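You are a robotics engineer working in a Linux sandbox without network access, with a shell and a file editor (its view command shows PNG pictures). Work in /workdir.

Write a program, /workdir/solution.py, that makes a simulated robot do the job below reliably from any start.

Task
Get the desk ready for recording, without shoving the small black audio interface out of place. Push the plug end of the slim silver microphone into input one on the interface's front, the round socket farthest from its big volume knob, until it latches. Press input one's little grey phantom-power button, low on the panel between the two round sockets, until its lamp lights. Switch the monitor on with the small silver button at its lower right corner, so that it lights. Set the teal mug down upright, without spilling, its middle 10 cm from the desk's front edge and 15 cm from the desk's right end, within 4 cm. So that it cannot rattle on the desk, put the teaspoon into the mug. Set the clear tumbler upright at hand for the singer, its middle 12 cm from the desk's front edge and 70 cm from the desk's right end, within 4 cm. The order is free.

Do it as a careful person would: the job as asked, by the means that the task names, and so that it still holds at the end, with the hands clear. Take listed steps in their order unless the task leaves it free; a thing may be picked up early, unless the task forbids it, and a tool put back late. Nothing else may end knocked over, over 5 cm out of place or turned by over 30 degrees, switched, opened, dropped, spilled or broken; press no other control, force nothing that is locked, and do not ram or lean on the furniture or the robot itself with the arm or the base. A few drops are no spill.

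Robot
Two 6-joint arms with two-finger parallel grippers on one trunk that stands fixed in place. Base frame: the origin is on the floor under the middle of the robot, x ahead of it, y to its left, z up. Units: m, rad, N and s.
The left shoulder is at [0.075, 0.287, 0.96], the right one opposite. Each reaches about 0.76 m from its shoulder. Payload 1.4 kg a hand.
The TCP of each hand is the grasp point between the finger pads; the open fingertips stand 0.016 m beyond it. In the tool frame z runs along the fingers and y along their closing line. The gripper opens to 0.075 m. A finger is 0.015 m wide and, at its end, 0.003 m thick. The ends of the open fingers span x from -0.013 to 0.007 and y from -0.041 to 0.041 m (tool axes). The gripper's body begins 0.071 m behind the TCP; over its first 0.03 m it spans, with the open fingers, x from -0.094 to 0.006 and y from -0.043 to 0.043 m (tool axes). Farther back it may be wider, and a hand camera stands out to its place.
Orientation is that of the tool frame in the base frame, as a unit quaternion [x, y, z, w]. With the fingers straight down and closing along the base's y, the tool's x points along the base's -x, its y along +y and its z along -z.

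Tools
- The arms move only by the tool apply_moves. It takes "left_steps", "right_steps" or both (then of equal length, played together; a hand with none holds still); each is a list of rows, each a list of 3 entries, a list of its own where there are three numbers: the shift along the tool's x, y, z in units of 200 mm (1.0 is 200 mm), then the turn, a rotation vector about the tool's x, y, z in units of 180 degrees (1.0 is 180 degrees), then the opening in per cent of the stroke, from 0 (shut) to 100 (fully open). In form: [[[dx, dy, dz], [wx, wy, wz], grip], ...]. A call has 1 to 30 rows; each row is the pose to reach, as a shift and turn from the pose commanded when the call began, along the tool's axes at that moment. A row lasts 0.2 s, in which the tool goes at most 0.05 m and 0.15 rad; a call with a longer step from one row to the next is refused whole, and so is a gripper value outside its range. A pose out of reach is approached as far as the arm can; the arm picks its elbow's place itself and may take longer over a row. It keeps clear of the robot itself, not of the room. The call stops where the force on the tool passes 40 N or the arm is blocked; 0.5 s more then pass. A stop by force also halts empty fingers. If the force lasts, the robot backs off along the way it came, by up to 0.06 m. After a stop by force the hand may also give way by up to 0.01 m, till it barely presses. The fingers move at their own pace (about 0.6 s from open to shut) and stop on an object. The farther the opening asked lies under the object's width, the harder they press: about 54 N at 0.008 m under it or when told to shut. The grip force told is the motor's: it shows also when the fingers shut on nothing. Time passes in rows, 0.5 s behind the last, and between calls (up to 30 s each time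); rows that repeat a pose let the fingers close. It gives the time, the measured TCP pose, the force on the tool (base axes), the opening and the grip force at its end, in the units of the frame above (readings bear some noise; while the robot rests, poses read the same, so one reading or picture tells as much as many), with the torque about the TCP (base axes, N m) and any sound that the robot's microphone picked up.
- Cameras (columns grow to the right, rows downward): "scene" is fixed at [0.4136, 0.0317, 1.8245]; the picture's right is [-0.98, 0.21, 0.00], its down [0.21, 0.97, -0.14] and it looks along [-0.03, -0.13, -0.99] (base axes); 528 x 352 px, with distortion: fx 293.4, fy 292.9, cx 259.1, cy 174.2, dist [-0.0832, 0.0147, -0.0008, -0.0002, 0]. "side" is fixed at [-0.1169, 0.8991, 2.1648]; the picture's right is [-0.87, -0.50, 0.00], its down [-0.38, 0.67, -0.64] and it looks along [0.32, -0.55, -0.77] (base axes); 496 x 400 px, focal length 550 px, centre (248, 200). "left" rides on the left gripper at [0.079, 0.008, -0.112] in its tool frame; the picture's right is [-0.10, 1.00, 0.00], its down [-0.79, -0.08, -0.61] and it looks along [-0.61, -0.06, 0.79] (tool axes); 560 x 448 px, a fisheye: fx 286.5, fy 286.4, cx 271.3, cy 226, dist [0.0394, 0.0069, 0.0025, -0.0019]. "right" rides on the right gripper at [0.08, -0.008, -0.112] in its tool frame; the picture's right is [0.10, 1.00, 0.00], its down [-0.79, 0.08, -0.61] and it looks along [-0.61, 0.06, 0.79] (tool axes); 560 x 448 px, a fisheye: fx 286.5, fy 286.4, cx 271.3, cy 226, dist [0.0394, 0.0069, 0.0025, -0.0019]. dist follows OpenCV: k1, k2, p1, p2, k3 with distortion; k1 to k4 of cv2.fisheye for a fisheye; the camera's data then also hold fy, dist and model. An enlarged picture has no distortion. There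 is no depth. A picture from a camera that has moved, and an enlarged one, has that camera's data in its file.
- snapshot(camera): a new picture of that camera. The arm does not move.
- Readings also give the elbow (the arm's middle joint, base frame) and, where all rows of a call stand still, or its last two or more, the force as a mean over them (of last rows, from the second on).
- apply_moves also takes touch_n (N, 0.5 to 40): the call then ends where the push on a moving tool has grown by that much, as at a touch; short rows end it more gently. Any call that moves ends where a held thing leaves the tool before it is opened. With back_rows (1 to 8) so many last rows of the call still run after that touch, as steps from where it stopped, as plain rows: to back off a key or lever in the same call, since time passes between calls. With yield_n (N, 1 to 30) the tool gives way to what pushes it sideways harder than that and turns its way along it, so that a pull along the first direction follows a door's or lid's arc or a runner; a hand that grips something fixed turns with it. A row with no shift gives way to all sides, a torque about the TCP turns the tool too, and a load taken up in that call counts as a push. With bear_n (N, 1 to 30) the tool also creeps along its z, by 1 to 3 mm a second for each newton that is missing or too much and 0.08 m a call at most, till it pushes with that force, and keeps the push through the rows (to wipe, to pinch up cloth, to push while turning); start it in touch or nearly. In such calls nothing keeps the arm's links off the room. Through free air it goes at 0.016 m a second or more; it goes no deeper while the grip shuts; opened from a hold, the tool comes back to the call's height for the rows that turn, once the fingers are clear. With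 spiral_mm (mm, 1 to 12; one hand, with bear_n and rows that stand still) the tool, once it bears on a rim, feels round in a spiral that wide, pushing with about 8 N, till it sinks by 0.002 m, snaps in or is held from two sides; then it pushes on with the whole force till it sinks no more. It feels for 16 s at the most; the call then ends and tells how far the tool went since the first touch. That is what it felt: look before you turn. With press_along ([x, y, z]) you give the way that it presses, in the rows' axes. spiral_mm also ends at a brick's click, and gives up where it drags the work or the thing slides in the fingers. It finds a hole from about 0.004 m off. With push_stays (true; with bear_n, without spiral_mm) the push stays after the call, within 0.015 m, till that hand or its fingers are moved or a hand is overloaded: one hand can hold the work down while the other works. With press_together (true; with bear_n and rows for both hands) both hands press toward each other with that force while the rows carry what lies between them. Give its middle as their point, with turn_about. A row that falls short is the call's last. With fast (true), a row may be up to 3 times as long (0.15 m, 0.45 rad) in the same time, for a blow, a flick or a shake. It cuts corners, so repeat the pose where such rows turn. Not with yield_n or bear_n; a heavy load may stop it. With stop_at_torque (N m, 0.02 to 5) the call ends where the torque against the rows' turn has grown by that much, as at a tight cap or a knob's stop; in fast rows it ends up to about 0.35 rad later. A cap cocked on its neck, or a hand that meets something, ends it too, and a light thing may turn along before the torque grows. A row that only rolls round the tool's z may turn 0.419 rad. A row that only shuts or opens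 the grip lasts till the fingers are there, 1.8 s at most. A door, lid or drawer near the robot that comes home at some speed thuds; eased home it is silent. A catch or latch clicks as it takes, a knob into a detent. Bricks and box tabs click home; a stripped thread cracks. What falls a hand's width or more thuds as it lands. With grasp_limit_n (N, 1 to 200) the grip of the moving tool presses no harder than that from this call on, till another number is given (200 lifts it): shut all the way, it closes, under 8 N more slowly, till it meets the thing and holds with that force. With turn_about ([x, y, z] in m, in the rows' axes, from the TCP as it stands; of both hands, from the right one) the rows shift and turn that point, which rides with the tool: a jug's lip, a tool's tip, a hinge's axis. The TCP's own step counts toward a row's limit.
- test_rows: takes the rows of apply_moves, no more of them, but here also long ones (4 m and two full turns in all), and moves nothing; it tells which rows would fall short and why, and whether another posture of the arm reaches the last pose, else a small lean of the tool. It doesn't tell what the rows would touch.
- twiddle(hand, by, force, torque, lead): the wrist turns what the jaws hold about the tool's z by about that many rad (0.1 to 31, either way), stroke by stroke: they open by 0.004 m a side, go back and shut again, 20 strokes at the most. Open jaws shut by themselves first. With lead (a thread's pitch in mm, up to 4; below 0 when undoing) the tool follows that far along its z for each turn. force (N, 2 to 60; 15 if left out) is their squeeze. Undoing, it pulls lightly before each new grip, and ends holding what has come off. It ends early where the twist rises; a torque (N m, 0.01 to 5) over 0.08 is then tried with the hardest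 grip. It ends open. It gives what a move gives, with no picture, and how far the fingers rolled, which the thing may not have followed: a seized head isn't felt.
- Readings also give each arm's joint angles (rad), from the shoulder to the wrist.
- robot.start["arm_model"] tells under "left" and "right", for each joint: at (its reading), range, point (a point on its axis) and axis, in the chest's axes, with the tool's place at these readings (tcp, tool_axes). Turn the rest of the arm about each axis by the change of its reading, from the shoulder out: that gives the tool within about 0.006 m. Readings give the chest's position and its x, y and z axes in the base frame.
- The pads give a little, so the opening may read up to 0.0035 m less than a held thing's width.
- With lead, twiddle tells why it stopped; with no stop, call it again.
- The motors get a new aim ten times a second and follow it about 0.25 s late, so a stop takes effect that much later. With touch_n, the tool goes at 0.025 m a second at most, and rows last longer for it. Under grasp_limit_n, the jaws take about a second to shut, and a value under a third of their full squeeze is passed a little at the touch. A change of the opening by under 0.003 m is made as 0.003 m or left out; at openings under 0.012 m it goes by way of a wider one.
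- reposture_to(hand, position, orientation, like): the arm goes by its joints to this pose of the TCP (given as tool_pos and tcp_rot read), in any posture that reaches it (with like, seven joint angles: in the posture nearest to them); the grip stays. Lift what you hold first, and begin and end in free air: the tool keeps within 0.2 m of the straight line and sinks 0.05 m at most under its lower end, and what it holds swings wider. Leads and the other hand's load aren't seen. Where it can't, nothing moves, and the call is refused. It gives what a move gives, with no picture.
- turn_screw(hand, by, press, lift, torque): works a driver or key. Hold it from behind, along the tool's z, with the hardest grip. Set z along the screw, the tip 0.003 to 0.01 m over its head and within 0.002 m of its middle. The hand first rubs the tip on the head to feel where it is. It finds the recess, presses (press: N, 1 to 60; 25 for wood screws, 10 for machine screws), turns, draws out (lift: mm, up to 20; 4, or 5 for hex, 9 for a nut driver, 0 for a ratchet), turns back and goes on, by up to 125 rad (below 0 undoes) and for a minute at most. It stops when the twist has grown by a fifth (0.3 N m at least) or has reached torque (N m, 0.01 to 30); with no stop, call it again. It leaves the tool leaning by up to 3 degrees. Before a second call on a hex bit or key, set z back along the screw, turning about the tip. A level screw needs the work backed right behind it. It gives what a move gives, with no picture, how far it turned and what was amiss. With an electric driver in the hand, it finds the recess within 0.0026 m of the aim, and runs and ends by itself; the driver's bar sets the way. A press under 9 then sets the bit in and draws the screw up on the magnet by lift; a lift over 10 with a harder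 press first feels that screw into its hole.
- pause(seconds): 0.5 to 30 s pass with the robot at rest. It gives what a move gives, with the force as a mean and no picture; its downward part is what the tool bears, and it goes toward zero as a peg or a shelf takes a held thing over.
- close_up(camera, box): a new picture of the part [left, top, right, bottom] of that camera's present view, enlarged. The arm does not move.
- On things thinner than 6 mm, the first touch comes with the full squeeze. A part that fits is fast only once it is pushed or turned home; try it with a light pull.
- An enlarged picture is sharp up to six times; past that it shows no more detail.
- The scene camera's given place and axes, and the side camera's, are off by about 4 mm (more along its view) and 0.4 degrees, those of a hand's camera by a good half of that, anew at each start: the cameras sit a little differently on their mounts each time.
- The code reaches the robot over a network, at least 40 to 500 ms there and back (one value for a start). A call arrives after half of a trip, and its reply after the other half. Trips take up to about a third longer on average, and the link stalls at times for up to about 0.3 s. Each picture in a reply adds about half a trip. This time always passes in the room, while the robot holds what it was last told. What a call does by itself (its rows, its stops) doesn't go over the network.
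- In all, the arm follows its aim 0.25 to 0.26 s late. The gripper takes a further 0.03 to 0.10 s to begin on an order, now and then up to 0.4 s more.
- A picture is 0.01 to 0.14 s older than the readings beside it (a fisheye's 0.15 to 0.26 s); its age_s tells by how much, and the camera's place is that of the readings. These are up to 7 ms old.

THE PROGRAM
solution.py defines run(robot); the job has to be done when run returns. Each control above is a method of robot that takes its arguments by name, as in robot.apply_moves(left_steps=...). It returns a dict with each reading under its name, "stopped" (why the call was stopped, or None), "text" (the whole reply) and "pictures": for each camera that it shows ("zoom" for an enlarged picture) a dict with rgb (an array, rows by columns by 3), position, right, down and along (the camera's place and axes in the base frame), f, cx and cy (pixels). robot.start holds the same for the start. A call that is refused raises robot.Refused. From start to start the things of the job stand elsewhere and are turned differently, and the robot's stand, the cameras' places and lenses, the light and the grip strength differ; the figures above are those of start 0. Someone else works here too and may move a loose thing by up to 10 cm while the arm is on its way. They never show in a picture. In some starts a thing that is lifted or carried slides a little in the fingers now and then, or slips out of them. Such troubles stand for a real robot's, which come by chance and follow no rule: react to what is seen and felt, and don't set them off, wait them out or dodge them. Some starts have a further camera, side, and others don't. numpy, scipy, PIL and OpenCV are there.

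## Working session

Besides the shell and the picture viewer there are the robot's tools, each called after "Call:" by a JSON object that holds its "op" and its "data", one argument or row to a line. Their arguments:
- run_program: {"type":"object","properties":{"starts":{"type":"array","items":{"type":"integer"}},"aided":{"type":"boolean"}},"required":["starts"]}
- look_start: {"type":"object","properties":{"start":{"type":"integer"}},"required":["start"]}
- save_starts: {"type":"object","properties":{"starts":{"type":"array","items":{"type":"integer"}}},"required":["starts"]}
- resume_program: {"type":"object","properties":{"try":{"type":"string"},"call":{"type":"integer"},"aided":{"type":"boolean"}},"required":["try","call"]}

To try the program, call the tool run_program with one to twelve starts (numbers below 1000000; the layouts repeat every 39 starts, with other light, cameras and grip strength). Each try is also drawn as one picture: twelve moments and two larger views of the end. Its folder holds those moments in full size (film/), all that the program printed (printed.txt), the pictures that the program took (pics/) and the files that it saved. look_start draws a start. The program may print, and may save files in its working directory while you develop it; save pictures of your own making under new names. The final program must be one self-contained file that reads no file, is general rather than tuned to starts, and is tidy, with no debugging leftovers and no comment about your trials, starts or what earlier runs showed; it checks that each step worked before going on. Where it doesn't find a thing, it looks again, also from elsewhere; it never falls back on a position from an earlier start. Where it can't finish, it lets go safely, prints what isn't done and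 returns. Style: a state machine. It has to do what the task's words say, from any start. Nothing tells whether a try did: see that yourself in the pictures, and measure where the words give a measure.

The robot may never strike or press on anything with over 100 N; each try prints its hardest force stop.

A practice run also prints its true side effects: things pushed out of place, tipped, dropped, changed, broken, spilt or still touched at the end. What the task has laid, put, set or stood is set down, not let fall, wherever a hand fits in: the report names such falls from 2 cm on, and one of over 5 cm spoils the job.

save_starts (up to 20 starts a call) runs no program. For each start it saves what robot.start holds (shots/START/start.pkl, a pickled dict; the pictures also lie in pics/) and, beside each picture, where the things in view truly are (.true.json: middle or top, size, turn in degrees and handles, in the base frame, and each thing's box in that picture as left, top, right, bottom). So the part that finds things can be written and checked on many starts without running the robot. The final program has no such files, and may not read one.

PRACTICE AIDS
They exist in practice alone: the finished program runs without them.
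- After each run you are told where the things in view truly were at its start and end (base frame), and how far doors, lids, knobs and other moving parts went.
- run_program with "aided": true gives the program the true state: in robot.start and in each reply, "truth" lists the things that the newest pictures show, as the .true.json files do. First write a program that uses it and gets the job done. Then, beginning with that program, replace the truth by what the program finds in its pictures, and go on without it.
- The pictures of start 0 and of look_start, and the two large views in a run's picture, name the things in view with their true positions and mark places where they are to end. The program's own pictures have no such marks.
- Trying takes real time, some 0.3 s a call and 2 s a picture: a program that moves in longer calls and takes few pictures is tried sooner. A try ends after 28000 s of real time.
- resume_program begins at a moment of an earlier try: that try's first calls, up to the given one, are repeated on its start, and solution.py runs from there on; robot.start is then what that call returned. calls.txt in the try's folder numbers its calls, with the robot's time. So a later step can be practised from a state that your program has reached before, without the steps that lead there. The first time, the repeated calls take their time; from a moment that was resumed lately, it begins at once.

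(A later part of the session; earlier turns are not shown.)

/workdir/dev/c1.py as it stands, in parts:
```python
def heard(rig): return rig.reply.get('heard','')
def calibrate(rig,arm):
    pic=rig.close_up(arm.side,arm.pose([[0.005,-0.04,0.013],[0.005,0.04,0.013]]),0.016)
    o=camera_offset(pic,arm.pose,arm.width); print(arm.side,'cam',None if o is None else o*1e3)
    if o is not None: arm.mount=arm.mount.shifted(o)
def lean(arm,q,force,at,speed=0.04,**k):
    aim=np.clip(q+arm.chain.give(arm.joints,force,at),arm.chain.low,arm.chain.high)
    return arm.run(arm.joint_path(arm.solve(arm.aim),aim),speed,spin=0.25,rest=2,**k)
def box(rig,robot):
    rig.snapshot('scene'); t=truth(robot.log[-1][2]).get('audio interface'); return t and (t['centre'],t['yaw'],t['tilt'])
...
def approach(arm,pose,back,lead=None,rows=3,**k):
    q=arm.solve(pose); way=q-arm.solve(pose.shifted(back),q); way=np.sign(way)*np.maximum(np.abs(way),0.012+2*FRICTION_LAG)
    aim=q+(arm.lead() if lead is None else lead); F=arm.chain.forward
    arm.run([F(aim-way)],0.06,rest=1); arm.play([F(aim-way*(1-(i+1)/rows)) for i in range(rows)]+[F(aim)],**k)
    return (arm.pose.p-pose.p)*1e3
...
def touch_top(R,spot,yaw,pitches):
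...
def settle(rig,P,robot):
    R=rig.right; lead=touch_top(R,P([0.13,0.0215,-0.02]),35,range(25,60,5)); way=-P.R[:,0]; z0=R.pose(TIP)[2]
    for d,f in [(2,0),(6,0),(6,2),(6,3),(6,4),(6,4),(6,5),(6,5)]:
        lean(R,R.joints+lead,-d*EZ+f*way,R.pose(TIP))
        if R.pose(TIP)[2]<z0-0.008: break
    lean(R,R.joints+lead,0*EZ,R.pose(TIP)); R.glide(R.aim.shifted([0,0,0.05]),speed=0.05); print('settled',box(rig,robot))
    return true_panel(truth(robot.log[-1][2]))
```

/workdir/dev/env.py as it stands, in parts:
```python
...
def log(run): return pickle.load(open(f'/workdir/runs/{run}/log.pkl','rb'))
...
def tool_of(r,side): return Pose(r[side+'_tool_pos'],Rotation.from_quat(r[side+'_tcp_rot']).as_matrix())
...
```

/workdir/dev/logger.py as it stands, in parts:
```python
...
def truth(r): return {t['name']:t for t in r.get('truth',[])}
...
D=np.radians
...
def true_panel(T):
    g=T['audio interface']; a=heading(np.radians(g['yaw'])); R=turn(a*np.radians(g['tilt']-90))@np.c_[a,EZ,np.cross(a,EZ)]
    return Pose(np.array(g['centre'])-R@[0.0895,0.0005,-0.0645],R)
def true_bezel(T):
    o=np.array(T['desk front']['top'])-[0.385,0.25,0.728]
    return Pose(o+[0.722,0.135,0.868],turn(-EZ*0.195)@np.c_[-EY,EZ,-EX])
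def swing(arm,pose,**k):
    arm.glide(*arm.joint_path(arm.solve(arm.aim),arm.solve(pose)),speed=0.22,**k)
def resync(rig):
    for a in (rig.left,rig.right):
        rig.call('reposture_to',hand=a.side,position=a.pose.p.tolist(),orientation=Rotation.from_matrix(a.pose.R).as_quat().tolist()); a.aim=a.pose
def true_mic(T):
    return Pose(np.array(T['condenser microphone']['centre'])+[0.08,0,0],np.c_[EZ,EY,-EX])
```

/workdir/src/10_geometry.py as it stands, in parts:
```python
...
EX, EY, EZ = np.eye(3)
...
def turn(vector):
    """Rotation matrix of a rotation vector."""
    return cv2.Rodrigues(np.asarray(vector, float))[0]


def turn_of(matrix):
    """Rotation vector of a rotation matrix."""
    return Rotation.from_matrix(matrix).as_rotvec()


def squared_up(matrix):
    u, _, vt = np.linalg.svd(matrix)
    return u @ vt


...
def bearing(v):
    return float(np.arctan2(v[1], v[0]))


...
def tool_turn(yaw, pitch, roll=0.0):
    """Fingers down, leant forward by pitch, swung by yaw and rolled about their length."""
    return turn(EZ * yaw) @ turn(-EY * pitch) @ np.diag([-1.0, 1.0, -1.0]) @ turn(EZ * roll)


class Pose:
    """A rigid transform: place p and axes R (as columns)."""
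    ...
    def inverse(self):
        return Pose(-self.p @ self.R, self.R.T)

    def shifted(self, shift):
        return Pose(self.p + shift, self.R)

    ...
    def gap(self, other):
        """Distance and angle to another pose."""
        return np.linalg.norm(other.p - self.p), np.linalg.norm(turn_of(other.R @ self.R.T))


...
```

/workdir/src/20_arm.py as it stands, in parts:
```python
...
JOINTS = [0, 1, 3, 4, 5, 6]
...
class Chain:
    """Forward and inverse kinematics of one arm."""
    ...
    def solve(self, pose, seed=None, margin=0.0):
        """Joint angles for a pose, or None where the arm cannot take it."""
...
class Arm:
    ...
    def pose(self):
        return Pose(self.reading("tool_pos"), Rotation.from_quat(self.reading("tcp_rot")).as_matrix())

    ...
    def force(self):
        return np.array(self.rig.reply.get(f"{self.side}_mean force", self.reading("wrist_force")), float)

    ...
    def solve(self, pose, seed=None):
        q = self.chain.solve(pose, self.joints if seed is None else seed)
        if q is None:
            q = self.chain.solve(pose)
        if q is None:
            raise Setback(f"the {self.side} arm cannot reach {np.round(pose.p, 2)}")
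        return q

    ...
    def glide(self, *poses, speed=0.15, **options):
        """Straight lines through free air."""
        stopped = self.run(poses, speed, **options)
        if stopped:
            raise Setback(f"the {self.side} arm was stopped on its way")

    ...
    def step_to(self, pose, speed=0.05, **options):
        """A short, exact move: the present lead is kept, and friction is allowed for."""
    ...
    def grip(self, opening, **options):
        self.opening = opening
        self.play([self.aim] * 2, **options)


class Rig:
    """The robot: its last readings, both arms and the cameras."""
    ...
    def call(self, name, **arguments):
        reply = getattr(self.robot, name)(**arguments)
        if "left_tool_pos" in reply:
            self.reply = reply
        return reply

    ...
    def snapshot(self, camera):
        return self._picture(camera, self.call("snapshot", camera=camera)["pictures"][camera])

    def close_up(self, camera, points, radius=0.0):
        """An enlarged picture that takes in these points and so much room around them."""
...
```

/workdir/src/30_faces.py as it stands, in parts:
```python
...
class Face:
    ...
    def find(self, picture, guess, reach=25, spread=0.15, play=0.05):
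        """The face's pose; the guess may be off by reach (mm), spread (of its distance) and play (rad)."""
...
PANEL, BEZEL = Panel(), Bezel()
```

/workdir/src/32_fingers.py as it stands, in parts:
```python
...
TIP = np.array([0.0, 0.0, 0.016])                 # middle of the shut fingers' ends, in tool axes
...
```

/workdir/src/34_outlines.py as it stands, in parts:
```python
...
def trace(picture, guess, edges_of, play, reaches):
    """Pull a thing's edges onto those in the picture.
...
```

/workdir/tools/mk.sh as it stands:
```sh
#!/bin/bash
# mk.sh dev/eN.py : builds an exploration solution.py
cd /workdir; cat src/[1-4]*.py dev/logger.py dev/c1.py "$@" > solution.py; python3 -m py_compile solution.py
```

Call:
{"op": "run_program", "data": {
  "starts": [0,3],
  "aided": true
}}

```text
start 0: the program ran to its end; ended at 126 s after 79 calls; force stops 0; side effects: none; picture: runs/016_start0/film.png
truly, at the start (base frame, m): audio interface middle [0.555, -0.057, 0.761], turned -84.0 degrees; mug middle [0.394, -0.339, 0.775], turned 103.0 degrees; desk front top [0.385, 0.25, 0.728], turned -90.0 degrees; teaspoon middle [0.336, -0.147, 0.735], turned 14.0 degrees; tumbler middle [0.449, 0.307, 0.774], turned -91.0 degrees; condenser microphone middle [0.332, 0.2, 0.738], turned -90.0 degrees; input one gain knob middle [0.48, 0.003, 0.78], turned to 0.0 degrees (shut 0.0, open 270.0); input two gain knob middle [0.484, -0.04, 0.781], turned to 0.0 degrees (shut 0.0, open 270.0); monitor mix knob middle [0.487, -0.059, 0.78], turned to 135.0 degrees (shut 0.0, open 270.0); main volume knob middle [0.492, -0.129, 0.776], turned to 45.0 degrees (shut 0.0, open 270.0); memory card middle [0.546, 0.182, 0.729], turned -78.0 degrees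; headphone volume knob middle [0.497, -0.158, 0.783], turned to 0.0 degrees (shut 0.0, open 270.0); headphone plug middle [0.502, -0.158, 0.755], turned -84.0 degrees
truly, at the end (base frame, m): audio interface middle [0.588, -0.036, 0.751], turned -109.0 degrees; input one phantom power button middle [0.547, 0.049, 0.741], slid to -0.0 (shut 0.0, open 0.002); monitor power button middle [0.721, 0.135, 0.868], slid to -0.0 (shut 0.0, open 0.002); mug middle [0.394, -0.339, 0.775], turned 103.0 degrees; desk front top [0.385, 0.25, 0.728], turned -90.0 degrees; teaspoon middle [0.336, -0.147, 0.735], turned 14.0 degrees; tumbler middle [0.449, 0.307, 0.774], turned -91.0 degrees; input two release tab middle [0.537, 0.03, 0.767], turned to -0.0 degrees (shut 0.0, open 30.0); input one gain knob middle [0.543, 0.051, 0.759], turned to 0.0 degrees (shut 0.0, open 270.0); condenser microphone middle [0.482, 0.101, 0.739], turned -105.0 degrees; input one release tab middle [0.551, 0.07, 0.766], turned to -0.0 degrees (shut 0.0, open 30.0); input two gain knob middle [0.529, 0.01, 0.759], turned to 0.0 degrees (shut 0.0, open 270.0); monitor mix knob middle [0.523, -0.008, 0.759], turned to 135.0 degrees (shut 0.0, open 270.0); input two phantom power button middle [0.533, 0.008, 0.742], slid to -0.0 (shut 0.0, open 0.002); memory card middle [0.546, 0.182, 0.729], turned -78.0 degrees; main volume knob middle [0.498, -0.075, 0.754], turned to 45.0 degrees (shut 0.0, open 270.0)
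truly, parts that move: input one gain knob turns from 0 (shut) to 270 (open) degrees: 0 at the start, 0 to 0 on the way, 0 at the end; input two gain knob turns from 0 (shut) to 270 (open) degrees: 0 at the start, 0 to 0 on the way, 0 at the end; monitor mix knob turns from 0 (shut) to 270 (open) degrees: 135 at the start, 135 to 135 on the way, 135 at the end; main volume knob turns from 0 (shut) to 270 (open) degrees: 45 at the start, 45 to 45 on the way, 45 at the end; headphone volume knob turns from 0 (shut) to 270 (open) degrees: 0 at the start, 0 to 0 on the way, 0 at the end; right speaker power switch turns from -11 (shut) to 11 (open) degrees: -11 at the start, -11 to -11 on the way, -11 at the end; enter key slides from 0 (shut) to 2 (open) mm: -0 at the start, -0 to -0 on the way, -0 at the end; keypad plus key slides from 0 (shut) to 2 (open) mm: -0 at the start, -0 to -0 on the way, -0 at the end
left cam [ 0.4437 -2.1554 -1.5557]
settled ([0.555, -0.041, 0.751], -91.0, 90)
held [0.5428 0.0218 0.772 ] [-0.43 -0.55 24.76] ([0.555, -0.041, 0.751], -91.0, 90)
51 [ 3.1  8.9 49.4] [ 1.  1. -2.] 0.88 [-2.  0.  3.] [2. 0. 1.] [0.555, -0.041, 0.751] 
53 [ 2.2 -3.5 16.3] [-1. -1.  1.] 0.88 [-1.  0.  3.] [1. 0. 0.] [0.555, -0.041, 0.751] 
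56 [ 0.6 -0.6 11.2] [ 0. -0. -0.] 0.89 [-2. -0.  2.] [2. 1. 1.] [0.555, -0.041, 0.751] 
59 [-0.3  0.5  4.3] [ 0.  1. -0.] 0.89 [0. 2. 3.] [2. 0. 1.] [0.555, -0.041, 0.751] 
61 [ 0.9 -0.3 -1.8] [ 0. -0. -0.] 0.89 [-2.  0.  3.] [1. 0. 1.] [0.555, -0.041, 0.751] 
3 None
63 [ 1.3 -0.5 -2.5] [ 0. -0.  0.] 0.86 [-0.  0.  4.] [1. 1. 1.] [0.556, -0.041, 0.751] 
6 None
65 [ 4.5 -0.5 -2.5] [ 4. -2. -0.] 0.88 [-2. -1.  6.] [1. 0. 1.] [0.562, -0.04, 0.751] 
9 None
67 [ 4.6 -0.3 -2.4] [ 7. -3.  0.] 0.9 [-1. -4.  6.] [ 1. -0.  1.] [0.571, -0.036, 0.753] 
12 None
69 [ 4.8 -0.2 -2. ] [ 9. -4.  2.] 0.89 [-0. -6.  9.] [2. 1. 1.] [0.583, -0.033, 0.757] 
15 stopped in row 11 (left hand): the arm was blocked (hand on the other arm); the commanded pose is now the measured one
71 [10.2 12.  -2.3] [ 4. -0. -5.] 0.89 [-0. -7. 11.] [4. 0. 1.] [0.587, -0.036, 0.751] 
73 [10.6 12.1 -2.1] [ 4. -0. -5.] 0.88 [-1. -1.  6.] [ 1.  0. -0.] [0.588, -0.036, 0.751] 
75 [ 6.6 10.2  3.7] [ 4.  2. -5.] 0.88 [-0.  0.  2.] [ 1.  0. -0.] [0.588, -0.036, 0.751]

start 3: the program crashed; ended at 95 s after 67 calls; force stops 0; side effects: phones plug was pushed out of place; mic is still touched; picture: runs/016_start3/film.png
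truly, at the start (base frame, m): audio interface middle [0.555, -0.057, 0.761], turned -84.0 degrees; mug middle [0.483, -0.253, 0.775], turned -113.0 degrees; desk front top [0.385, 0.25, 0.728], turned -90.0 degrees; teaspoon middle [0.317, -0.22, 0.735], turned -112.0 degrees; tumbler middle [0.419, 0.319, 0.774], turned 52.0 degrees; condenser microphone middle [0.332, 0.2, 0.738], turned -90.0 degrees; input one gain knob middle [0.48, 0.003, 0.78], turned to 0.0 degrees (shut 0.0, open 270.0); input two gain knob middle [0.484, -0.04, 0.781], turned to 0.0 degrees (shut 0.0, open 270.0); monitor mix knob middle [0.487, -0.059, 0.78], turned to 135.0 degrees (shut 0.0, open 270.0); memory card middle [0.546, 0.182, 0.729], turned -78.0 degrees; enter key middle [0.584, 0.24, 0.736], slid to -0.0 (shut 0.0, open 0.002); keypad point key middle [0.584, 0.258, 0.736], slid to -0.0 (shut 0.0, open 0.002); main volume knob middle [0.492, -0.129, 0.776], turned to 45.0 degrees (shut 0.0, open 270.0); keypad zero key middle [0.583, 0.284, 0.736], slid to -0.0 (shut 0.0, open 0.002); keypad equals key middle [0.603, 0.241, 0.738], slid to -0.0 (shut 0.0, open 0.002); keypad three key middle [0.603, 0.258, 0.738], slid to -0.0 (shut 0.0, open 0.002)
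truly, at the end (base frame, m): audio interface middle [0.568, -0.054, 0.752], turned -100.0 degrees; input one phantom power button middle [0.514, 0.023, 0.741], slid to -0.0 (shut 0.0, open 0.002); monitor power button middle [0.721, 0.135, 0.868], slid to -0.0 (shut 0.0, open 0.002); mug middle [0.483, -0.253, 0.775], turned -113.0 degrees; desk front top [0.385, 0.25, 0.728], turned -90.0 degrees; teaspoon middle [0.317, -0.22, 0.735], turned -112.0 degrees; tumbler middle [0.419, 0.319, 0.774], turned 52.0 degrees; condenser microphone middle [0.452, 0.056, 0.751], turned -100.0 degrees; input one release tab middle [0.514, 0.045, 0.766], turned to -0.0 degrees (shut 0.0, open 30.0); input two release tab middle [0.507, 0.003, 0.767], turned to -0.0 degrees (shut 0.0, open 30.0); input one gain knob middle [0.51, 0.025, 0.759], turned to 0.0 degrees (shut 0.0, open 270.0); input two gain knob middle [0.502, -0.018, 0.76], turned to 0.0 degrees (shut 0.0, open 270.0); input two phantom power button middle [0.507, -0.019, 0.742], slid to -0.0 (shut 0.0, open 0.002); monitor mix knob middle [0.499, -0.036, 0.759], turned to 135.0 degrees (shut 0.0, open 270.0); main volume knob middle [0.486, -0.106, 0.755], turned to 45.0 degrees (shut 0.0, open 270.0); memory card middle [0.546, 0.182, 0.729], turned -78.0 degrees
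truly, parts that move: input one gain knob turns from 0 (shut) to 270 (open) degrees: 0 at the start, 0 to 0 on the way, 0 at the end; input two gain knob turns from 0 (shut) to 270 (open) degrees: 0 at the start, 0 to 0 on the way, 0 at the end; monitor mix knob turns from 0 (shut) to 270 (open) degrees: 135 at the start, 135 to 135 on the way, 135 at the end; enter key slides from 0 (shut) to 2 (open) mm: -0 at the start, -0 to -0 on the way, -0 at the end; keypad point key slides from 0 (shut) to 2 (open) mm: -0 at the start, -0 to -0 on the way, -0 at the end; main volume knob turns from 0 (shut) to 270 (open) degrees: 45 at the start, 45 to 45 on the way, 45 at the end; keypad zero key slides from 0 (shut) to 2 (open) mm: -0 at the start, -0 to -0 on the way, -0 at the end; keypad equals key slides from 0 (shut) to 2 (open) mm: -0 at the start, -0 to -0 on the way, -0 at the end
left cam [-0.8714 -1.0147 -1.1195]
settled ([0.548, -0.046, 0.752], -89.0, 90)
held [0.5343 0.0207 0.7743] [-2.1  -1.21 23.5 ] ([0.545, -0.041, 0.752], -93.0, 90)
51 [ 1.6 -3.8 48.3] [ 3.  1. -5.] 0.88 [-2.  1.  4.] [-1. -1.  1.] [0.545, -0.041, 0.752] 
53 [ 1.7 -1.6 15.4] [-1.  0.  1.] 0.88 [-1.  1.  3.] [-1. -0.  1.] [0.545, -0.041, 0.752] 
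56 [ 0.2 -0.1 11.8] [ 0. -0.  0.] 0.92 [-2.  1.  3.] [-0. -1.  1.] [0.545, -0.041, 0.752] 
59 [ 0.9 -0.7  3.9] [ 0.  0. -0.] 0.89 [-2.  1.  3.] [-0. -0.  1.] [0.545, -0.041, 0.752] 
62 [-0.2  0.2  4.6] [-0.  0.  0.] 0.93 [-1.  1.  3.] [-1. -0.  1.] [0.545, -0.041, 0.752] 
64 [ 0.7  0.2 -2.5] [-0. -0. -0.] 0.88 [-2.  1.  4.] [-1. -1.  1.] [0.545, -0.041, 0.752] 
ight_mean force: [0.15, -1.22, 0.94]
right_moment: [0.1, 0.14, -0.04]
right_gripper_width: 0.0
right_gripper_force: 36.9
right_joint angles: [0.531, 1.019, 0.0, 1.119, 0.501, 1.321, -0.483]
right_elbow: [0.2711, -0.1761, 1.0991]
left joints allow a turn about the tool's z of: [0.698, -1.571]
the left tool went since the first touch: [0.037, -0.0011, -0.0006]
chest position: [-0.0002, -0.0001, 0.96]
chest axes: [[1.0, 0.0, 0.0001], [0.0, 1.0, 0.0], [-0.0001, 0.0, 1.0]]
heard: snap
stops so far: 1
66 [ -0.7  -0.2 -13.5] [-0. -0.  0.] 0.92 [-2.  4. 11.] [ 0. -1.  1.] [0.568, -0.054, 0.752] snap
Traceback (most recent call last):
  File "solution.py", line 669, in run
    try: main(lr)
         ~~~~^^^^
  File "solution.py", line 781, in main
    rig.call('reposture_to',hand='left',position=L.pose.p.tolist(),orientation=Rotation.from_matrix(L.pose.R).as_quat().tolist()); L.aim=L.pose
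    ~~~~~~~~^^^^^^^^^^^^^^^^^^^^^^^^^^^^^^^^^^^^^^^^^^^^^^^^^^^^^^^^^^^^^^^^^^^^^^^^^^^^^^^^^^^^^^^^^^^^^^^^^^^^^^^^^^^^^^^^^^^^^
  File "solution.py", line 313, in call
    reply = getattr(self.robot, name)(**arguments)
  File "solution.py", line 662, in g
    r=f(**k); s.n+=1; s.log.append((name,k,r)); return r
Refused: it found no way there; nothing moved
```

```bash
cd /workdir && python3 - <<'E'
exec(open('dev/env.py').read())
for run in ('016_start0','016_start3'):
  L=log(run)
  for i,(n,k,r) in enumerate(L):
    if 'right_tool_pos' in r and i>=33 and i<46 and n=='apply_moves':
        print(i,list(k)[0][:5],r['time'],r['right_tool_pos'],r['right_wrist_force'],r['right_gripper_force'],np.array(r['right_joint angles'])[JOINTS],r.get('heard',''),r['stopped'], r['text'].split('\n')[-1][:150])
E
```

```text
33 right 51.6 [0.5355, 0.0122, 0.7872] [-1.8, -0.9, 2.6] 39.4 [ 0.541  1.07   1.012  0.588  1.318 -0.475]  None chest axes: [[1.0, 0.0, 0.0], [0.0, 1.0, 0.0], [0.0, 0.0, 1.0]]
34 right 52.8 [0.5359, 0.0129, 0.7856] [-3.4, -1.0, 4.3] 38.8 [ 0.543  1.073  1.014  0.581  1.318 -0.475]  None chest axes: [[1.0, 0.0, 0.0], [0.0, 1.0, 0.0], [0.0, 0.0, 1.0]]
35 right 53.9 [0.5368, 0.0126, 0.7856] [-3.2, -2.8, 4.5] 39.4 [ 0.541  1.073  1.014  0.578  1.318 -0.475]  None chest axes: [[1.0, 0.0, 0.0001], [0.0, 1.0, 0.0], [-0.0001, 0.0, 1.0]]
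36 right 55.7 [0.5366, 0.0125, 0.7851] [-3.1, -2.0, 5.2] 39.0 [ 0.541  1.072  1.019  0.574  1.316 -0.475]  None chest axes: [[1.0, 0.0, 0.0001], [0.0, 1.0, 0.0], [-0.0001, 0.0, 1.0]]
37 right 58.3 [0.536, 0.0118, 0.784] [-3.9, -2.5, 9.9] 38.3 [ 0.541  1.075  1.019  0.578  1.316 -0.478]  None chest axes: [[1.0, 0.0, 0.0002], [0.0, 1.0, 0.0], [-0.0002, 0.0, 1.0]]
38 right 61.2 [0.5346, 0.0107, 0.782] [-2.6, -1.0, 18.5] 38.9 [ 0.541  1.077  1.019  0.583  1.318 -0.48 ]  None chest axes: [[1.0, 0.0, 0.0003], [0.0, 1.0, 0.0], [-0.0003, 0.0, 1.0]]
39 right 64.9 [0.5387, 0.0145, 0.7857] [3.5, 2.5, 0.9] 39.6 [ 0.539  1.077  1.012  0.567  1.307 -0.478]  stopped in row 11 (right hand): the arm was blocked (hand on something outside); the commanded pose is now the measured one stopped in row 11 (right hand): the arm was blocked (hand on something outside); the commanded pose is now the measured one
41 left_ 70.5 [0.5388, 0.0142, 0.786] [0.1, 0.6, 0.2] 39.3 [ 0.539  1.077  1.012  0.569  1.309 -0.478]  None stops so far: 1
42 left_ 72.1 [0.5387, 0.0142, 0.786] [-0.2, 0.9, 0.7] 38.8 [ 0.539  1.075  1.012  0.569  1.311 -0.478]  None stops so far: 1
44 left_ 74.8 [0.5387, 0.0141, 0.7861] [2.0, -0.7, -0.2] 39.3 [ 0.539  1.075  1.012  0.569  1.311 -0.478]  None stops so far: 1
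33 right 45.0 [0.5264, 0.0058, 0.7904] [0.0, -0.3, 1.9] 37.0 [ 0.541  1.007  1.122  0.538  1.318 -0.473]  None chest axes: [[1.0, 0.0, 0.0], [0.0, 1.0, 0.0], [0.0, 0.0, 1.0]]
34 right 45.9 [0.5285, 0.0088, 0.7895] [0.7, 0.5, 1.8] 37.3 [ 0.541  1.012  1.124  0.52   1.311 -0.473]  None chest axes: [[1.0, 0.0, 0.0], [0.0, 1.0, 0.0], [0.0, 0.0, 1.0]]
35 right 46.9 [0.5281, 0.0085, 0.7879] [1.3, 0.0, 3.7] 37.1 [ 0.541  1.014  1.124  0.518  1.309 -0.473]  None chest axes: [[1.0, 0.0, 0.0001], [0.0, 1.0, 0.0], [-0.0001, 0.0, 1.0]]
36 right 48.5 [0.5278, 0.0082, 0.7872] [-1.0, 0.7, 5.1] 37.5 [ 0.541  1.016  1.124  0.52   1.309 -0.476]  None chest axes: [[1.0, 0.0, 0.0001], [0.0, 1.0, 0.0], [-0.0001, 0.0, 1.0]]
37 right 50.8 [0.5268, 0.0085, 0.7859] [-0.9, -1.8, 9.8] 36.6 [ 0.541  1.018  1.126  0.518  1.306 -0.482]  None chest axes: [[1.0, 0.0, 0.0002], [0.0, 1.0, 0.0], [-0.0002, 0.0, 1.0]]
38 right 53.6 [0.5255, 0.0092, 0.7835] [0.5, 0.2, 16.6] 36.8 [ 0.543  1.023  1.124  0.522  1.304 -0.483]  None chest axes: [[1.0, 0.0, 0.0003], [0.0, 1.0, 0.0], [-0.0003, 0.0, 1.0]]
39 right 56.7 [0.5302, 0.0132, 0.7878] [0.0, -1.3, 1.2] 36.5 [ 0.543  1.019  1.122  0.499  1.295 -0.482]  stopped in row 10 (right hand): the arm was blocked (hand on something outside); the commanded pose is now the measured one stopped in row 10 (right hand): the arm was blocked (hand on something outside); the commanded pose is now the measured one
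41 left_ 61.7 [0.5302, 0.0129, 0.7881] [-1.4, -1.5, 1.0] 37.4 [ 0.543  1.019  1.121  0.501  1.297 -0.483]  None stops so far: 1
42 left_ 63.1 [0.5301, 0.0128, 0.7881] [-1.9, -1.0, 1.0] 36.2 [ 0.543  1.018  1.121  0.503  1.299 -0.483]  None stops so far: 1
44 left_ 64.5 [0.5301, 0.0128, 0.7881] [-1.0, -0.9, 1.8] 37.4 [ 0.543  1.018  1.121  0.503  1.299 -0.483]  None stops so far: 1
```

```bash
cd /workdir && cat > dev/aims.py <<'E'
exec(open('/workdir/dev/env.py').read())
def aims(run,side):
    L=log(run); aim=tool_of(L[0][2],side); last=L[0][2]
    chest=Pose(last["chest position"], squared_up(np.array(last["chest axes"]).T)); ch=Chain(last['arm_model'][side],chest)
    for i,(n,k,r) in enumerate(L):
        rows=None
        if n=='reposture_to' and k['hand']==side: aim=Pose(k['position'],Rotation.from_quat(k['orientation']).as_matrix())
        if n=='apply_moves' and side+'_steps' in k:
            rows=[aim@Pose(np.array(s[0])*0.2,turn(np.array(s[1])*np.pi)) for s in k[side+'_steps']]
            yield i,k,r,rows,last,ch
            aim=tool_of(r,side) if r['stopped'] else rows[-1]
        if 'left_tool_pos' in r: last=r
if __name__=='__main__':
  for run,calls in (('016_start0',(38,39)),('016_start3',(38,39)),('014_start0',(22,23))):
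    for i,k,r,rows,last,ch in aims(run,'right'):
        if i in calls:
            ref=last if r['stopped'] else r
            P=tool_of(ref,'right'); q=np.array(ref['right_joint angles'])[JOINTS]
            print(run,i,len(rows),r['stopped'] and r['stopped'][:18],[tuple(np.round(P.gap(a),3)) for a in (rows[7:12] if r['stopped'] else rows[-1:])], ch.solve(rows[-1],q)-q)
E
python3 dev/aims.py | sed 's/np.float64//g'
```

```text
016_start0 38 11 None [((0.111), (0.292))] [ 0.0003  0.1195  0.0643  0.106   0.0275 -0.0009]
016_start0 39 11 stopped in row 11  [((0.156), (0.422)), ((0.158), (0.428)), ((0.158), (0.428)), ((0.158), (0.428))] [ 0.0005  0.1682  0.0971  0.1602  0.0449 -0.0035]
016_start3 38 11 None [((0.11), (0.298))] [ 0.0001  0.1128  0.0634  0.1185  0.0326 -0.0012]
016_start3 39 10 stopped in row 10  [((0.156), (0.435)), ((0.156), (0.435)), ((0.156), (0.435))] [ 0.0018  0.1666  0.0874  0.1772  0.0482 -0.0044]
014_start0 22 9 None [((0.1), (0.27))] [0.0001 0.1082 0.0569 0.1027 0.0328 0.0013]
014_start0 23 10 None [((0.136), (0.376))] [0.0011 0.149  0.0746 0.1487 0.0485 0.001 ]
```

```bash
cd /workdir
sed -n 30,66p dev/e7.py; cat dev/e8.py
```

```text
    at=lambda P,gap: Pose(P(PANEL.button+[0,0,gap])-Rm@tip,Rm)
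    swing(L,at(P,0.04).shifted([0,0,0.13])); L.glide(at(P,0.04).shifted([0,0,0.015]),rest=1)
    for gap in (0.02,0.010,0.004):
        pic=rig.close_up('left',P([0.04,0,0]),0.06); tag('48'); P=PANEL.find(pic,P)
        print('tip',(P.inverse()(L.pose(tip))-PANEL.button)*1e3,L.force,R.force)
        L.step_to(at(P,gap),rest=1)
    q=L.solve(at(P,-0.001))+L.lead(); f0=L.force
    for f in (0,2,4,6,8):
        st=lean(L,q,-f*P.R[:,2],L.pose(tip)); h=heard(rig)
        pic=rig.close_up('left',P([0.04,0,0]),0.06); tag('48p'); Q=PANEL.find(pic,P); t=truth(robot.log[-1][2])
        print(f,st,'tip',((Q.inverse()(L.pose(tip))-PANEL.button)*1e3).round(1),'read',((P.inverse()(L.pose(tip))-PANEL.button)*1e3).round(1),(L.force-f0)@P.R,t.get('input one phantom power button',{}).get('now'),t.get('audio interface',{}).get('centre'),h)
    lean(L,q,0*EZ,L.pose(tip)); print(heard(rig))
    L.glide(at(P,0.03).shifted([0,0,0.01]),speed=0.05,rest=1); print(heard(rig)); rig.close_up('left',P([0.04,0,0]),0.06); tag('48p')
    L.glide(at(P,0.06).shifted([0,0,0.13]))
    # mic
    M=true_mic(T); L.opening=0.045
    H=Pose([0,0,0],tool_turn(0,D(35)).T)@Pose([0.06,0,-0.008],np.c_[EZ,EY,-EX])
    def grasp(M):
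        Rm=tool_turn(bearing(-M.R[:,2]),D(35)); return Pose(M([0,0,0.06])+[0,0,0.008],Rm)
    swing(L,grasp(M).shifted([0,0,0.13])); L.glide(grasp(M).shifted([0,0,0.05]),rest=1)
    for dz in (0.022,0.0):
        pic=rig.close_up('left',M([[0,0,0.0],[0,0,0.14]]),0.025); tag('mic'); M,sh=trace(pic,M,mic_edges,[0.008,0.008,0.008,0.05,0.05,0.2],[0.012,0.006,0.003,0.0015,0.001]); print('mic',M.p,sh)
        L.step_to(grasp(M).shifted([0,0,dz]),rest=1)
    print('miss',(L.pose.p-grasp(M).p)*1e3)
    L.grip(0); print(L.width)
    L.glide(L.aim.shifted([0,0,0.04]),speed=0.06,rest=1)
    pic=rig.close_up('left',(L.pose@H)([[0,0,0.0],[0,0,0.12]]),0.03); tag('mic'); M,sh=trace(pic,L.pose@H,mic_edges,[0.004,0.001,0.004,0.01,0.04,0.2],[0.005,0.003,0.0015,0.001,0.001]); d=H.inverse()@L.pose.inverse()@M; print('in hand',d.p*1e3,np.degrees(turn_of(d.R)),sh); H=L.pose.inverse()@M
    seat=lambda P,gap: P@Pose([0,0,gap],np.c_[EY,-EX,EZ])
    L.glide((seat(P,0.05)@H.inverse()).shifted([0,0,0.03]),(seat(P,0.035)@H.inverse()).shifted([0,0,0.005]),speed=0.1,rest=1)
    def measure(P,H):
        pic=rig.close_up('left',np.r_[P([[0.095,0,0],[-0.02,0.02,0]]),(L.pose@H)([[0,0,0.11]])],0.012); tag('ins')
        P=PANEL.find(pic,P,reach=15,spread=0.07,play=0.03); M,sh=trace(pic,L.pose@H,mic_edges,[0.002,0.001,0.002,0.01,0.02,0.1],[0.002,0.001,0.001]); d=seat(P,0).inverse()@M
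        print('  rel up,left,out',(d.p*1e3).round(2),np.degrees(turn_of(d.R)).round(1),round(sh,2),L.force@P.R,truth(robot.log[-1][2]).get('audio interface',{}).get('centre'))
        return P,L.pose.inverse()@M
    for gap in (0.02,0.012,0.007,0.003,None):
        P,H=measure(P,H)
        if gap: L.step_to(seat(P,gap)@H.inverse(),rest=1)
def main(robot):
    rig=Rig(robot); T=truth(robot.start); L,R=rig.left,rig.right
    def tag(t): robot.log[-1][2]['tag']=t
    resync(rig)
    for a in (L,R): swing(a,Pose([0.0,a.sign*0.62,1.0],tool_turn(a.sign*D(120),0))); calibrate(rig,a); tag('cal')
    P=true_panel(T)
    hold(rig,P,16,robot)
    P=Pose(P.p-[0.003,0,0.0205],turn(turn_of(np.c_[P.R[:,0],EZ,np.cross(P.R[:,0],EZ)])))
    L.opening=0.055; tip=np.array([0,0.055/2+0.0015,0.016])
    Rm=tool_turn(bearing(-P.R[:,2])-D(14),D(65),D(-90))
    at=lambda P,gap: Pose(P(PANEL.button+[0.002,0,gap])-Rm@tip,Rm)
    swing(L,at(P,0.04).shifted([0,0,0.13])); L.glide(at(P,0.04).shifted([0,0,0.015]),rest=1)
    for gap in (0.02,0.010):
        pic=rig.close_up('left',P([0.04,0,0]),0.06); tag('48'); P=PANEL.find(pic,P); print(truth(robot.log[-1][2]).get('audio interface'))
        L.step_to(at(P,gap),rest=1)
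    rs=np.random.RandomState(0)
    for rows in (2,4,7):
      print('rows',rows)
      for i in range(5): print(approach(L,at(P,0.008).shifted(rs.randn(3)*0.001),P.R[:,2]*0.010,rows=rows).round(1),(L.lead()*1e3).round(0))
    for i in range(2):
        print(approach(L,at(P,0.003),P.R[:,2]*0.010))
        q=L.solve(at(P,-0.001))+L.lead()
        lean(L,q,-3*P.R[:,2],L.pose(tip)); print('press',heard(rig),(P.inverse()(L.pose(tip))-PANEL.button)*1e3)
        L.glide(at(P,0.03).shifted([0,0,0.012]),speed=0.05,rest=1); print('back',heard(rig)); rig.close_up('left',P([0.08,0,0]),0.1); tag('48p')
        approach(L,at(P,0.008),P.R[:,2]*0.010)
    L.glide(at(P,0.06).shifted([0,0,0.13]))
    B=true_bezel(T); L.opening=0; Rm=tool_turn(D(-14),D(80),D(-90)); at=lambda B,gap: Pose(B(BEZEL.button+[0,0,gap])-Rm@TIP,Rm)
    swing(L,at(B,0.1).shifted([0,0,0.03])); L.glide(at(B,0.05),rest=1)
    for gap in (0.02,0.006):
        pic=rig.close_up('left',B([0.01,0,0]),0.05); tag('mon'); B=BEZEL.find(pic,B); print(approach(L,at(B,gap),B.R[:,2]*0.01))
    q=L.solve(at(B,-0.001))+L.lead()
    for f in (1,3,5):
        lean(L,q,-f*B.R[:,2],L.pose(TIP)); print('press',heard(rig),(B.inverse()(L.pose(TIP))-BEZEL.button)*1e3,L.force); rig.snapshot('left'); print(truth(robot.log[-1][2]).get('monitor power button',{}).get('now'))
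    L.glide(at(B,0.05),speed=0.05,rest=1); rig.close_up('left',B([0.01,0,0]),0.05); tag('mon'); rig.snapshot('left'); tag('mon')
    rig.close_up('left',P([0.08,0,0]),0.1) if 0 else None
```

```bash
cd /workdir && cat > dev/e13.py <<'E'
def main(robot):
    rig=Rig(robot); T=truth(robot.start); L,R=rig.left,rig.right
    def tag(t): robot.log[-1][2]['tag']=t
    def now(n): return truth(robot.log[-1][2]).get(n,{}).get('now')
    resync(rig)
    for a in (L,): swing(a,Pose([0.0,a.sign*0.62,1.0],tool_turn(a.sign*D(120),0))); calibrate(rig,a); tag('cal')
    P=settle(rig,true_panel(T),robot)
    rlead=touch_top(R,P([0.02,0.0215,-0.045]),62,range(30,60,5))
    for f in (3,8,12,16): st=lean(R,R.joints+rlead,-f*EZ,R.pose(TIP))
    print('held',st,R.pose.gap(R.aim),R.force,box(rig,robot))
    M=true_mic(T); L.opening=0.045
    def grasp(M):
        Rm=tool_turn(bearing(-M.R[:,2]),D(35)); return Pose(M([0,0,0.058])+[0,0,0.008],Rm)
    swing(L,grasp(M).shifted([0,0,0.13])); L.glide(grasp(M).shifted([0,0,0.05]),rest=1)
    for dz in (0.022,0.0):
        pic=rig.close_up('left',M([[0,0,0.0],[0,0,0.14]]),0.025); tag('mic'); M,sh=trace(pic,M,mic_edges,[0.008,0.008,0.008,0.05,0.05,0.2],[0.012,0.006,0.003,0.0015,0.001])
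        L.step_to(grasp(M).shifted([0,0,dz]),rest=1)
    H=L.pose.inverse()@M
    L.grip(0)
    L.glide(L.aim.shifted([0,0,0.04]),speed=0.06,rest=1)
    pic=rig.close_up('left',(L.pose@H)([[0,0,0.0],[0,0,0.12]]),0.03); tag('mic'); M,sh=trace(pic,L.pose@H,mic_edges,[0.004,0.003,0.004,0.02,0.04,0.2],[0.005,0.003,0.0015,0.001,0.001]); H=L.pose.inverse()@M
    seat=lambda P,gap: P@Pose([0,0,gap],np.c_[EY,-EX,EZ])
    L.glide((seat(P,0.06)@H.inverse()).shifted([0,0,0.03]),(seat(P,0.04)@H.inverse()).shifted([0,0,0.008]),speed=0.1,rest=1)
    def measure(P,H,play=0.03):
        pic=rig.close_up('left',np.r_[P([[0.095,0,0],[-0.02,0.02,0]]),(L.pose@H)([[0,0,0.11]])],0.012); tag('ins')
        P=PANEL.find(pic,P,reach=20,spread=0.07,play=play); M,sh=trace(pic,L.pose@H,mic_edges,[0.002,0.001,0.002,0.01,0.02,0.1],[0.002,0.001,0.001]); d=seat(P,0).inverse()@M
        t=truth(robot.log[-1][2])
        print(len(robot.log)-1,(d.p*1e3).round(1),np.degrees(turn_of(d.R)).round(0),round(sh,2),(L.force@P.R).round(0),R.force.round(0),t.get('audio interface',{}).get('centre'),heard(rig))
        return P,L.pose.inverse()@M,d
    P,H,d=measure(P,H,0.1); L.step_to(seat(P,0.02)@H.inverse(),rest=1)
    for gap in (0.012,0.004,0.004,0.004,0.004):
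        P,H,d=measure(P,H)
        if np.hypot(*d.p[:2])<0.0008 and d.p[2]<0.006: break
        approach(L,seat(P,gap)@H.inverse(),P.R[:,2]*0.010,rows=7)
    lead=L.lead()
    L.run([L.aim.shifted(-P.R[:,2]*0.006)],0.01,rest=2); P,H,d=measure(P,H)
    for f in (4,6,8,10,12,14,16):
        M=L.pose@H; want=Pose(M.p,seat(P,0).R)@H.inverse()
        st=lean(L,L.solve(want)+lead,-f*P.R[:,2],M.p); print(f,st,round(L.pose.gap(L.aim)[0],3),end=' '); h=heard(rig); P,H,d=measure(P,H)
        if h or st: break
    lean(L,L.joints+lead,0*EZ,L.pose.p); P,H,d=measure(P,H)
    lean(L,L.joints+lead,5*P.R[:,2],(L.pose@H).p); P,H,d=measure(P,H)
    lean(L,L.joints+lead,0*EZ,L.pose.p); L.grip(0.04); L.glide(L.aim.shifted([-0.01,0,0.035]),speed=0.05,rest=1); rig.close_up('left',P([0.03,0,0.02]),0.07); tag('end')
    L.glide(L.aim.shifted([-0.02,0,0.09]))
    L.opening=0.055; tip=np.array([0,-0.055/2-0.0015,0.016])
    Rm=tool_turn(bearing(-P.R[:,2])+D(5),D(65),D(90)); print('tip side',(Rm@tip)[2])
    at=lambda P,gap: Pose(P(PANEL.button+[0.001,0,gap])-Rm@tip,Rm)
    swing(L,at(P,0.04).shifted([0,-0.01,0.11])); L.glide(at(P,0.04).shifted([0,-0.005,0.04]),rest=1)
    for gap in (0.025,0.012):
        pic=rig.close_up('left',P([0.04,0,0]),0.06); tag('48'); P=PANEL.find(pic,P)
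        L.step_to(at(P,gap).shifted([0,0,gap/3]),rest=1)
    for i in range(2):
        print(approach(L,at(P,0.003),P.R[:,2]*0.010,rows=7))
        lead=L.lead(); q=L.solve(at(P,-0.001))+lead
        lean(L,q,-3*P.R[:,2],L.pose(tip)); print('press',heard(rig),(P.inverse()(L.pose(tip))-PANEL.button)*1e3)
        rig.call('pause',seconds=3); print(heard(rig)); rig.close_up('left',P([0.06,0,0]),0.09); tag('48p'); print(now('input one phantom power button'))
        lean(L,L.joints+lead,0*EZ,L.pose.p)
        L.glide(at(P,0.02),at(P,0.03).shifted([0,0,0.02]),speed=0.05,rest=1); print('back',heard(rig)); rig.close_up('left',P([0.06,0,0]),0.09); tag('48p')
        if i==0: approach(L,at(P,0.008),P.R[:,2]*0.010)
    L.glide(at(P,0.04).shifted([0,0,0.15]))
    lean(R,R.joints+rlead,0*EZ,R.pose.p); R.glide(R.aim.shifted([0,0,0.06]),R.aim.shifted([-0.1,-0.15,0.15]))
    B=true_bezel(T); L.opening=0; Rm=tool_turn(D(-14),D(80),D(-90)); at=lambda B,gap: Pose(B(BEZEL.button+[0,0,gap])-Rm@TIP,Rm)
    swing(L,at(B,0.1).shifted([0,0,0.03])); L.glide(at(B,0.05),rest=1)
    for gap in (0.02,0.006):
        pic=rig.close_up('left',B([0.01,0,0]),0.05); tag('mon'); B=BEZEL.find(pic,B); print(approach(L,at(B,gap),B.R[:,2]*0.01))
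    lead=L.lead(); q=L.solve(at(B,-0.001))+lead
    for f in (1,3,5):
        lean(L,q,-f*B.R[:,2],L.pose(TIP)); h=heard(rig); print('press',h,(B.inverse()(L.pose(TIP))-BEZEL.button)*1e3,L.force); rig.snapshot('left'); print(now('monitor power button'))
        if h: break
    lean(L,L.joints+lead,0*EZ,L.pose.p)
    L.glide(at(B,0.05),speed=0.05,rest=1); rig.close_up('left',B([0.01,0,0]),0.05); tag('mon'); rig.snapshot('left'); tag('mon')
    swing(L,Pose(P([0.04,0.07,0.07]),tool_turn(0,D(40)))); rig.close_up('left',P([0.08,0,0]),0.1); tag('48p')
E
tools/mk.sh dev/e13.py
```

```text
(no output)
```

Call:
{"op": "run_program", "data": {
  "starts": [0],
  "aided": true
}}

```text
start 0: the program crashed; ended at 142 s after 92 calls; force stops 0; side effects: interface is still touched; picture: runs/017_start0/film.png
truly, at the start (base frame, m): audio interface middle [0.555, -0.057, 0.761], turned -84.0 degrees; mug middle [0.394, -0.339, 0.775], turned 103.0 degrees; desk front top [0.385, 0.25, 0.728], turned -90.0 degrees; teaspoon middle [0.336, -0.147, 0.735], turned 14.0 degrees; tumbler middle [0.449, 0.307, 0.774], turned -91.0 degrees; condenser microphone middle [0.332, 0.2, 0.738], turned -90.0 degrees; input one gain knob middle [0.48, 0.003, 0.78], turned to 0.0 degrees (shut 0.0, open 270.0); input two gain knob middle [0.484, -0.04, 0.781], turned to 0.0 degrees (shut 0.0, open 270.0); monitor mix knob middle [0.487, -0.059, 0.78], turned to 135.0 degrees (shut 0.0, open 270.0); main volume knob middle [0.492, -0.129, 0.776], turned to 45.0 degrees (shut 0.0, open 270.0); memory card middle [0.546, 0.182, 0.729], turned -78.0 degrees; headphone volume knob middle [0.497, -0.158, 0.783], turned to 0.0 degrees (shut 0.0, open 270.0); headphone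 plug middle [0.502, -0.158, 0.755], turned -84.0 degrees
truly, at the end (base frame, m): audio interface middle [0.565, -0.038, 0.751], turned -98.0 degrees; input one phantom power button middle [0.509, 0.038, 0.741], slid to -0.0 (shut 0.0, open 0.002); monitor power button middle [0.721, 0.135, 0.868], slid to -0.0 (shut 0.0, open 0.002); mug middle [0.394, -0.339, 0.775], turned 103.0 degrees; desk front top [0.385, 0.25, 0.728], turned -90.0 degrees; teaspoon middle [0.336, -0.147, 0.735], turned 14.0 degrees; tumbler middle [0.449, 0.307, 0.774], turned -91.0 degrees; input two release tab middle [0.502, 0.017, 0.767], turned to -0.0 degrees (shut 0.0, open 30.0); input one gain knob middle [0.504, 0.039, 0.759], turned to 0.0 degrees (shut 0.0, open 270.0); input one release tab middle [0.508, 0.06, 0.766], turned to -0.0 degrees (shut 0.0, open 30.0); input two gain knob middle [0.498, -0.004, 0.759], turned to 0.0 degrees (shut 0.0, open 270.0); input two phantom power button middle [0.503, -0.005, 0.742], slid to -0.0 (shut 0.0, open 0.002); monitor mix knob middle [0.496, -0.023, 0.759], turned to 135.0 degrees (shut 0.0, open 270.0); condenser microphone middle [0.373, 0.051, 0.739], turned -91.0 degrees; main volume knob middle [0.485, -0.093, 0.754], turned to 45.0 degrees (shut 0.0, open 270.0); memory card middle [0.546, 0.182, 0.729], turned -78.0 degrees
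truly, parts that move: input one gain knob turns from 0 (shut) to 270 (open) degrees: 0 at the start, 0 to 0 on the way, 0 at the end; input two gain knob turns from 0 (shut) to 270 (open) degrees: 0 at the start, 0 to 0 on the way, 0 at the end; monitor mix knob turns from 0 (shut) to 270 (open) degrees: 135 at the start, 135 to 135 on the way, 135 at the end; main volume knob turns from 0 (shut) to 270 (open) degrees: 45 at the start, 45 to 45 on the way, 45 at the end; headphone volume knob turns from 0 (shut) to 270 (open) degrees: 0 at the start, 0 to 0 on the way, 0 at the end; right speaker power switch turns from -11 (shut) to 11 (open) degrees: -11 at the start, -11 to -11 on the way, -11 at the end; enter key slides from 0 (shut) to 2 (open) mm: -0 at the start, -0 to -0 on the way, -0 at the end; keypad plus key slides from 0 (shut) to 2 (open) mm: -0 at the start, -0 to -0 on the way, -0 at the end
8 -2.3967 -1.6922]
settled ([0.553, -0.041, 0.751], -91.0, 90)
held None (np.float64(0.11773476440091374), np.float64(0.3073395346705415)) [ 1.19  0.41 18.24] ([0.553, -0.041, 0.751], -91.0, 90)
51 [ 6.6  4.6 49. ] [ 0.  0. -2.] 0.88 [-2.  1.  3.] [-1. -0. 18.] [0.553, -0.041, 0.751] 
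53 [ 3.  -1.6 17. ] [-1. -0.  1.] 0.9 [-2.  0.  3.] [ 0. -0. 18.] [0.553, -0.041, 0.751] 
56 [-0.3 -0.7 10.4] [-0. -0.  0.] 0.91 [-1.  0.  1.] [ 1. -1. 18.] [0.553, -0.041, 0.751] 
59 [0.1 0.  4.2] [-0. -0. -0.] 0.87 [-2.  0.  3.] [-0. -0. 18.] [0.553, -0.041, 0.751] 
61 [ 0.1 -0.2 -0.8] [ 0. -0. -0.] 0.88 [-2.  1.  4.] [-0. -0. 18.] [0.553, -0.041, 0.751] 
4 None 0.033 63 [ 0.4  0.7 -2.2] [ 0. -0. -0.] 0.89 [-0.  0.  5.] [-0. -1. 18.] [0.553, -0.041, 0.751] 
6 None 0.051 65 [ 0.3  0.6 -2.2] [ 0. -0.  0.] 0.88 [-0.  0.  9.] [ 0. -0. 18.] [0.554, -0.041, 0.751] 
8 None 0.063 67 [ 2.1  0.5 -2.8] [ 2. -1.  0.] 0.87 [-1. -1.  9.] [ 1.  0. 17.] [0.557, -0.04, 0.751] 
10 None 0.079 69 [ 4.5  0.4 -2.7] [ 3. -2. -0.] 0.89 [-0. -1.  9.] [ 1.  0. 16.] [0.561, -0.039, 0.751] 
12 None 0.096 71 [ 4.5  0.6 -2.7] [ 4. -2. -0.] 0.86 [-1. -4. 10.] [ 2.  0. 14.] [0.565, -0.038, 0.751] 
14 None 0.122 73 [ 4.4  0.6 -2.8] [ 3. -1. -0.] 0.87 [ 0. -2. 14.] [ 2.  0. 14.] [0.565, -0.038, 0.751] 
16 None 0.14 75 [ 4.4  0.6 -2.6] [ 3. -1. -0.] 0.88 [-1. -4. 13.] [ 1.  1. 14.] [0.565, -0.038, 0.751] 
77 [-13.9   0.5  26.3] [ 5.  4. -2.] 0.9 [-1.  0.  0.] [ 1.  1. 15.] [0.565, -0.038, 0.751] 
79 [-14.9 -11.1  45.6] [ 6.  7. -1.] 0.88 [-1.  5. -4.] [ 1.  1. 14.] [0.565, -0.038, 0.751] 
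tip side -0.033044818011914036
[-112.3063   -8.1666   59.8421]
Traceback (most recent call last):
  File "solution.py", line 669, in run
    try: main(lr)
         ~~~~^^^^
  File "solution.py", line 792, in main
    lean(L,q,-3*P.R[:,2],L.pose(tip)); print('press',heard(rig),(P.inverse()(L.pose(tip))-PANEL.button)*1e3)
    ~~~~^^^^^^^^^^^^^^^^^^^^^^^^^^^^^
  File "solution.py", line 691, in lean
    return arm.run(arm.joint_path(arm.solve(arm.aim),aim),speed,spin=0.25,rest=2,**k)
                                  ~~~~~~~~~^^^^^^^^^
  File "solution.py", line 240, in solve
    raise Setback(f"the {self.side} arm cannot reach {np.round(pose.p, 2)}")
<run_path>.Setback: the left arm cannot reach [0.28 0.32 0.65]
```

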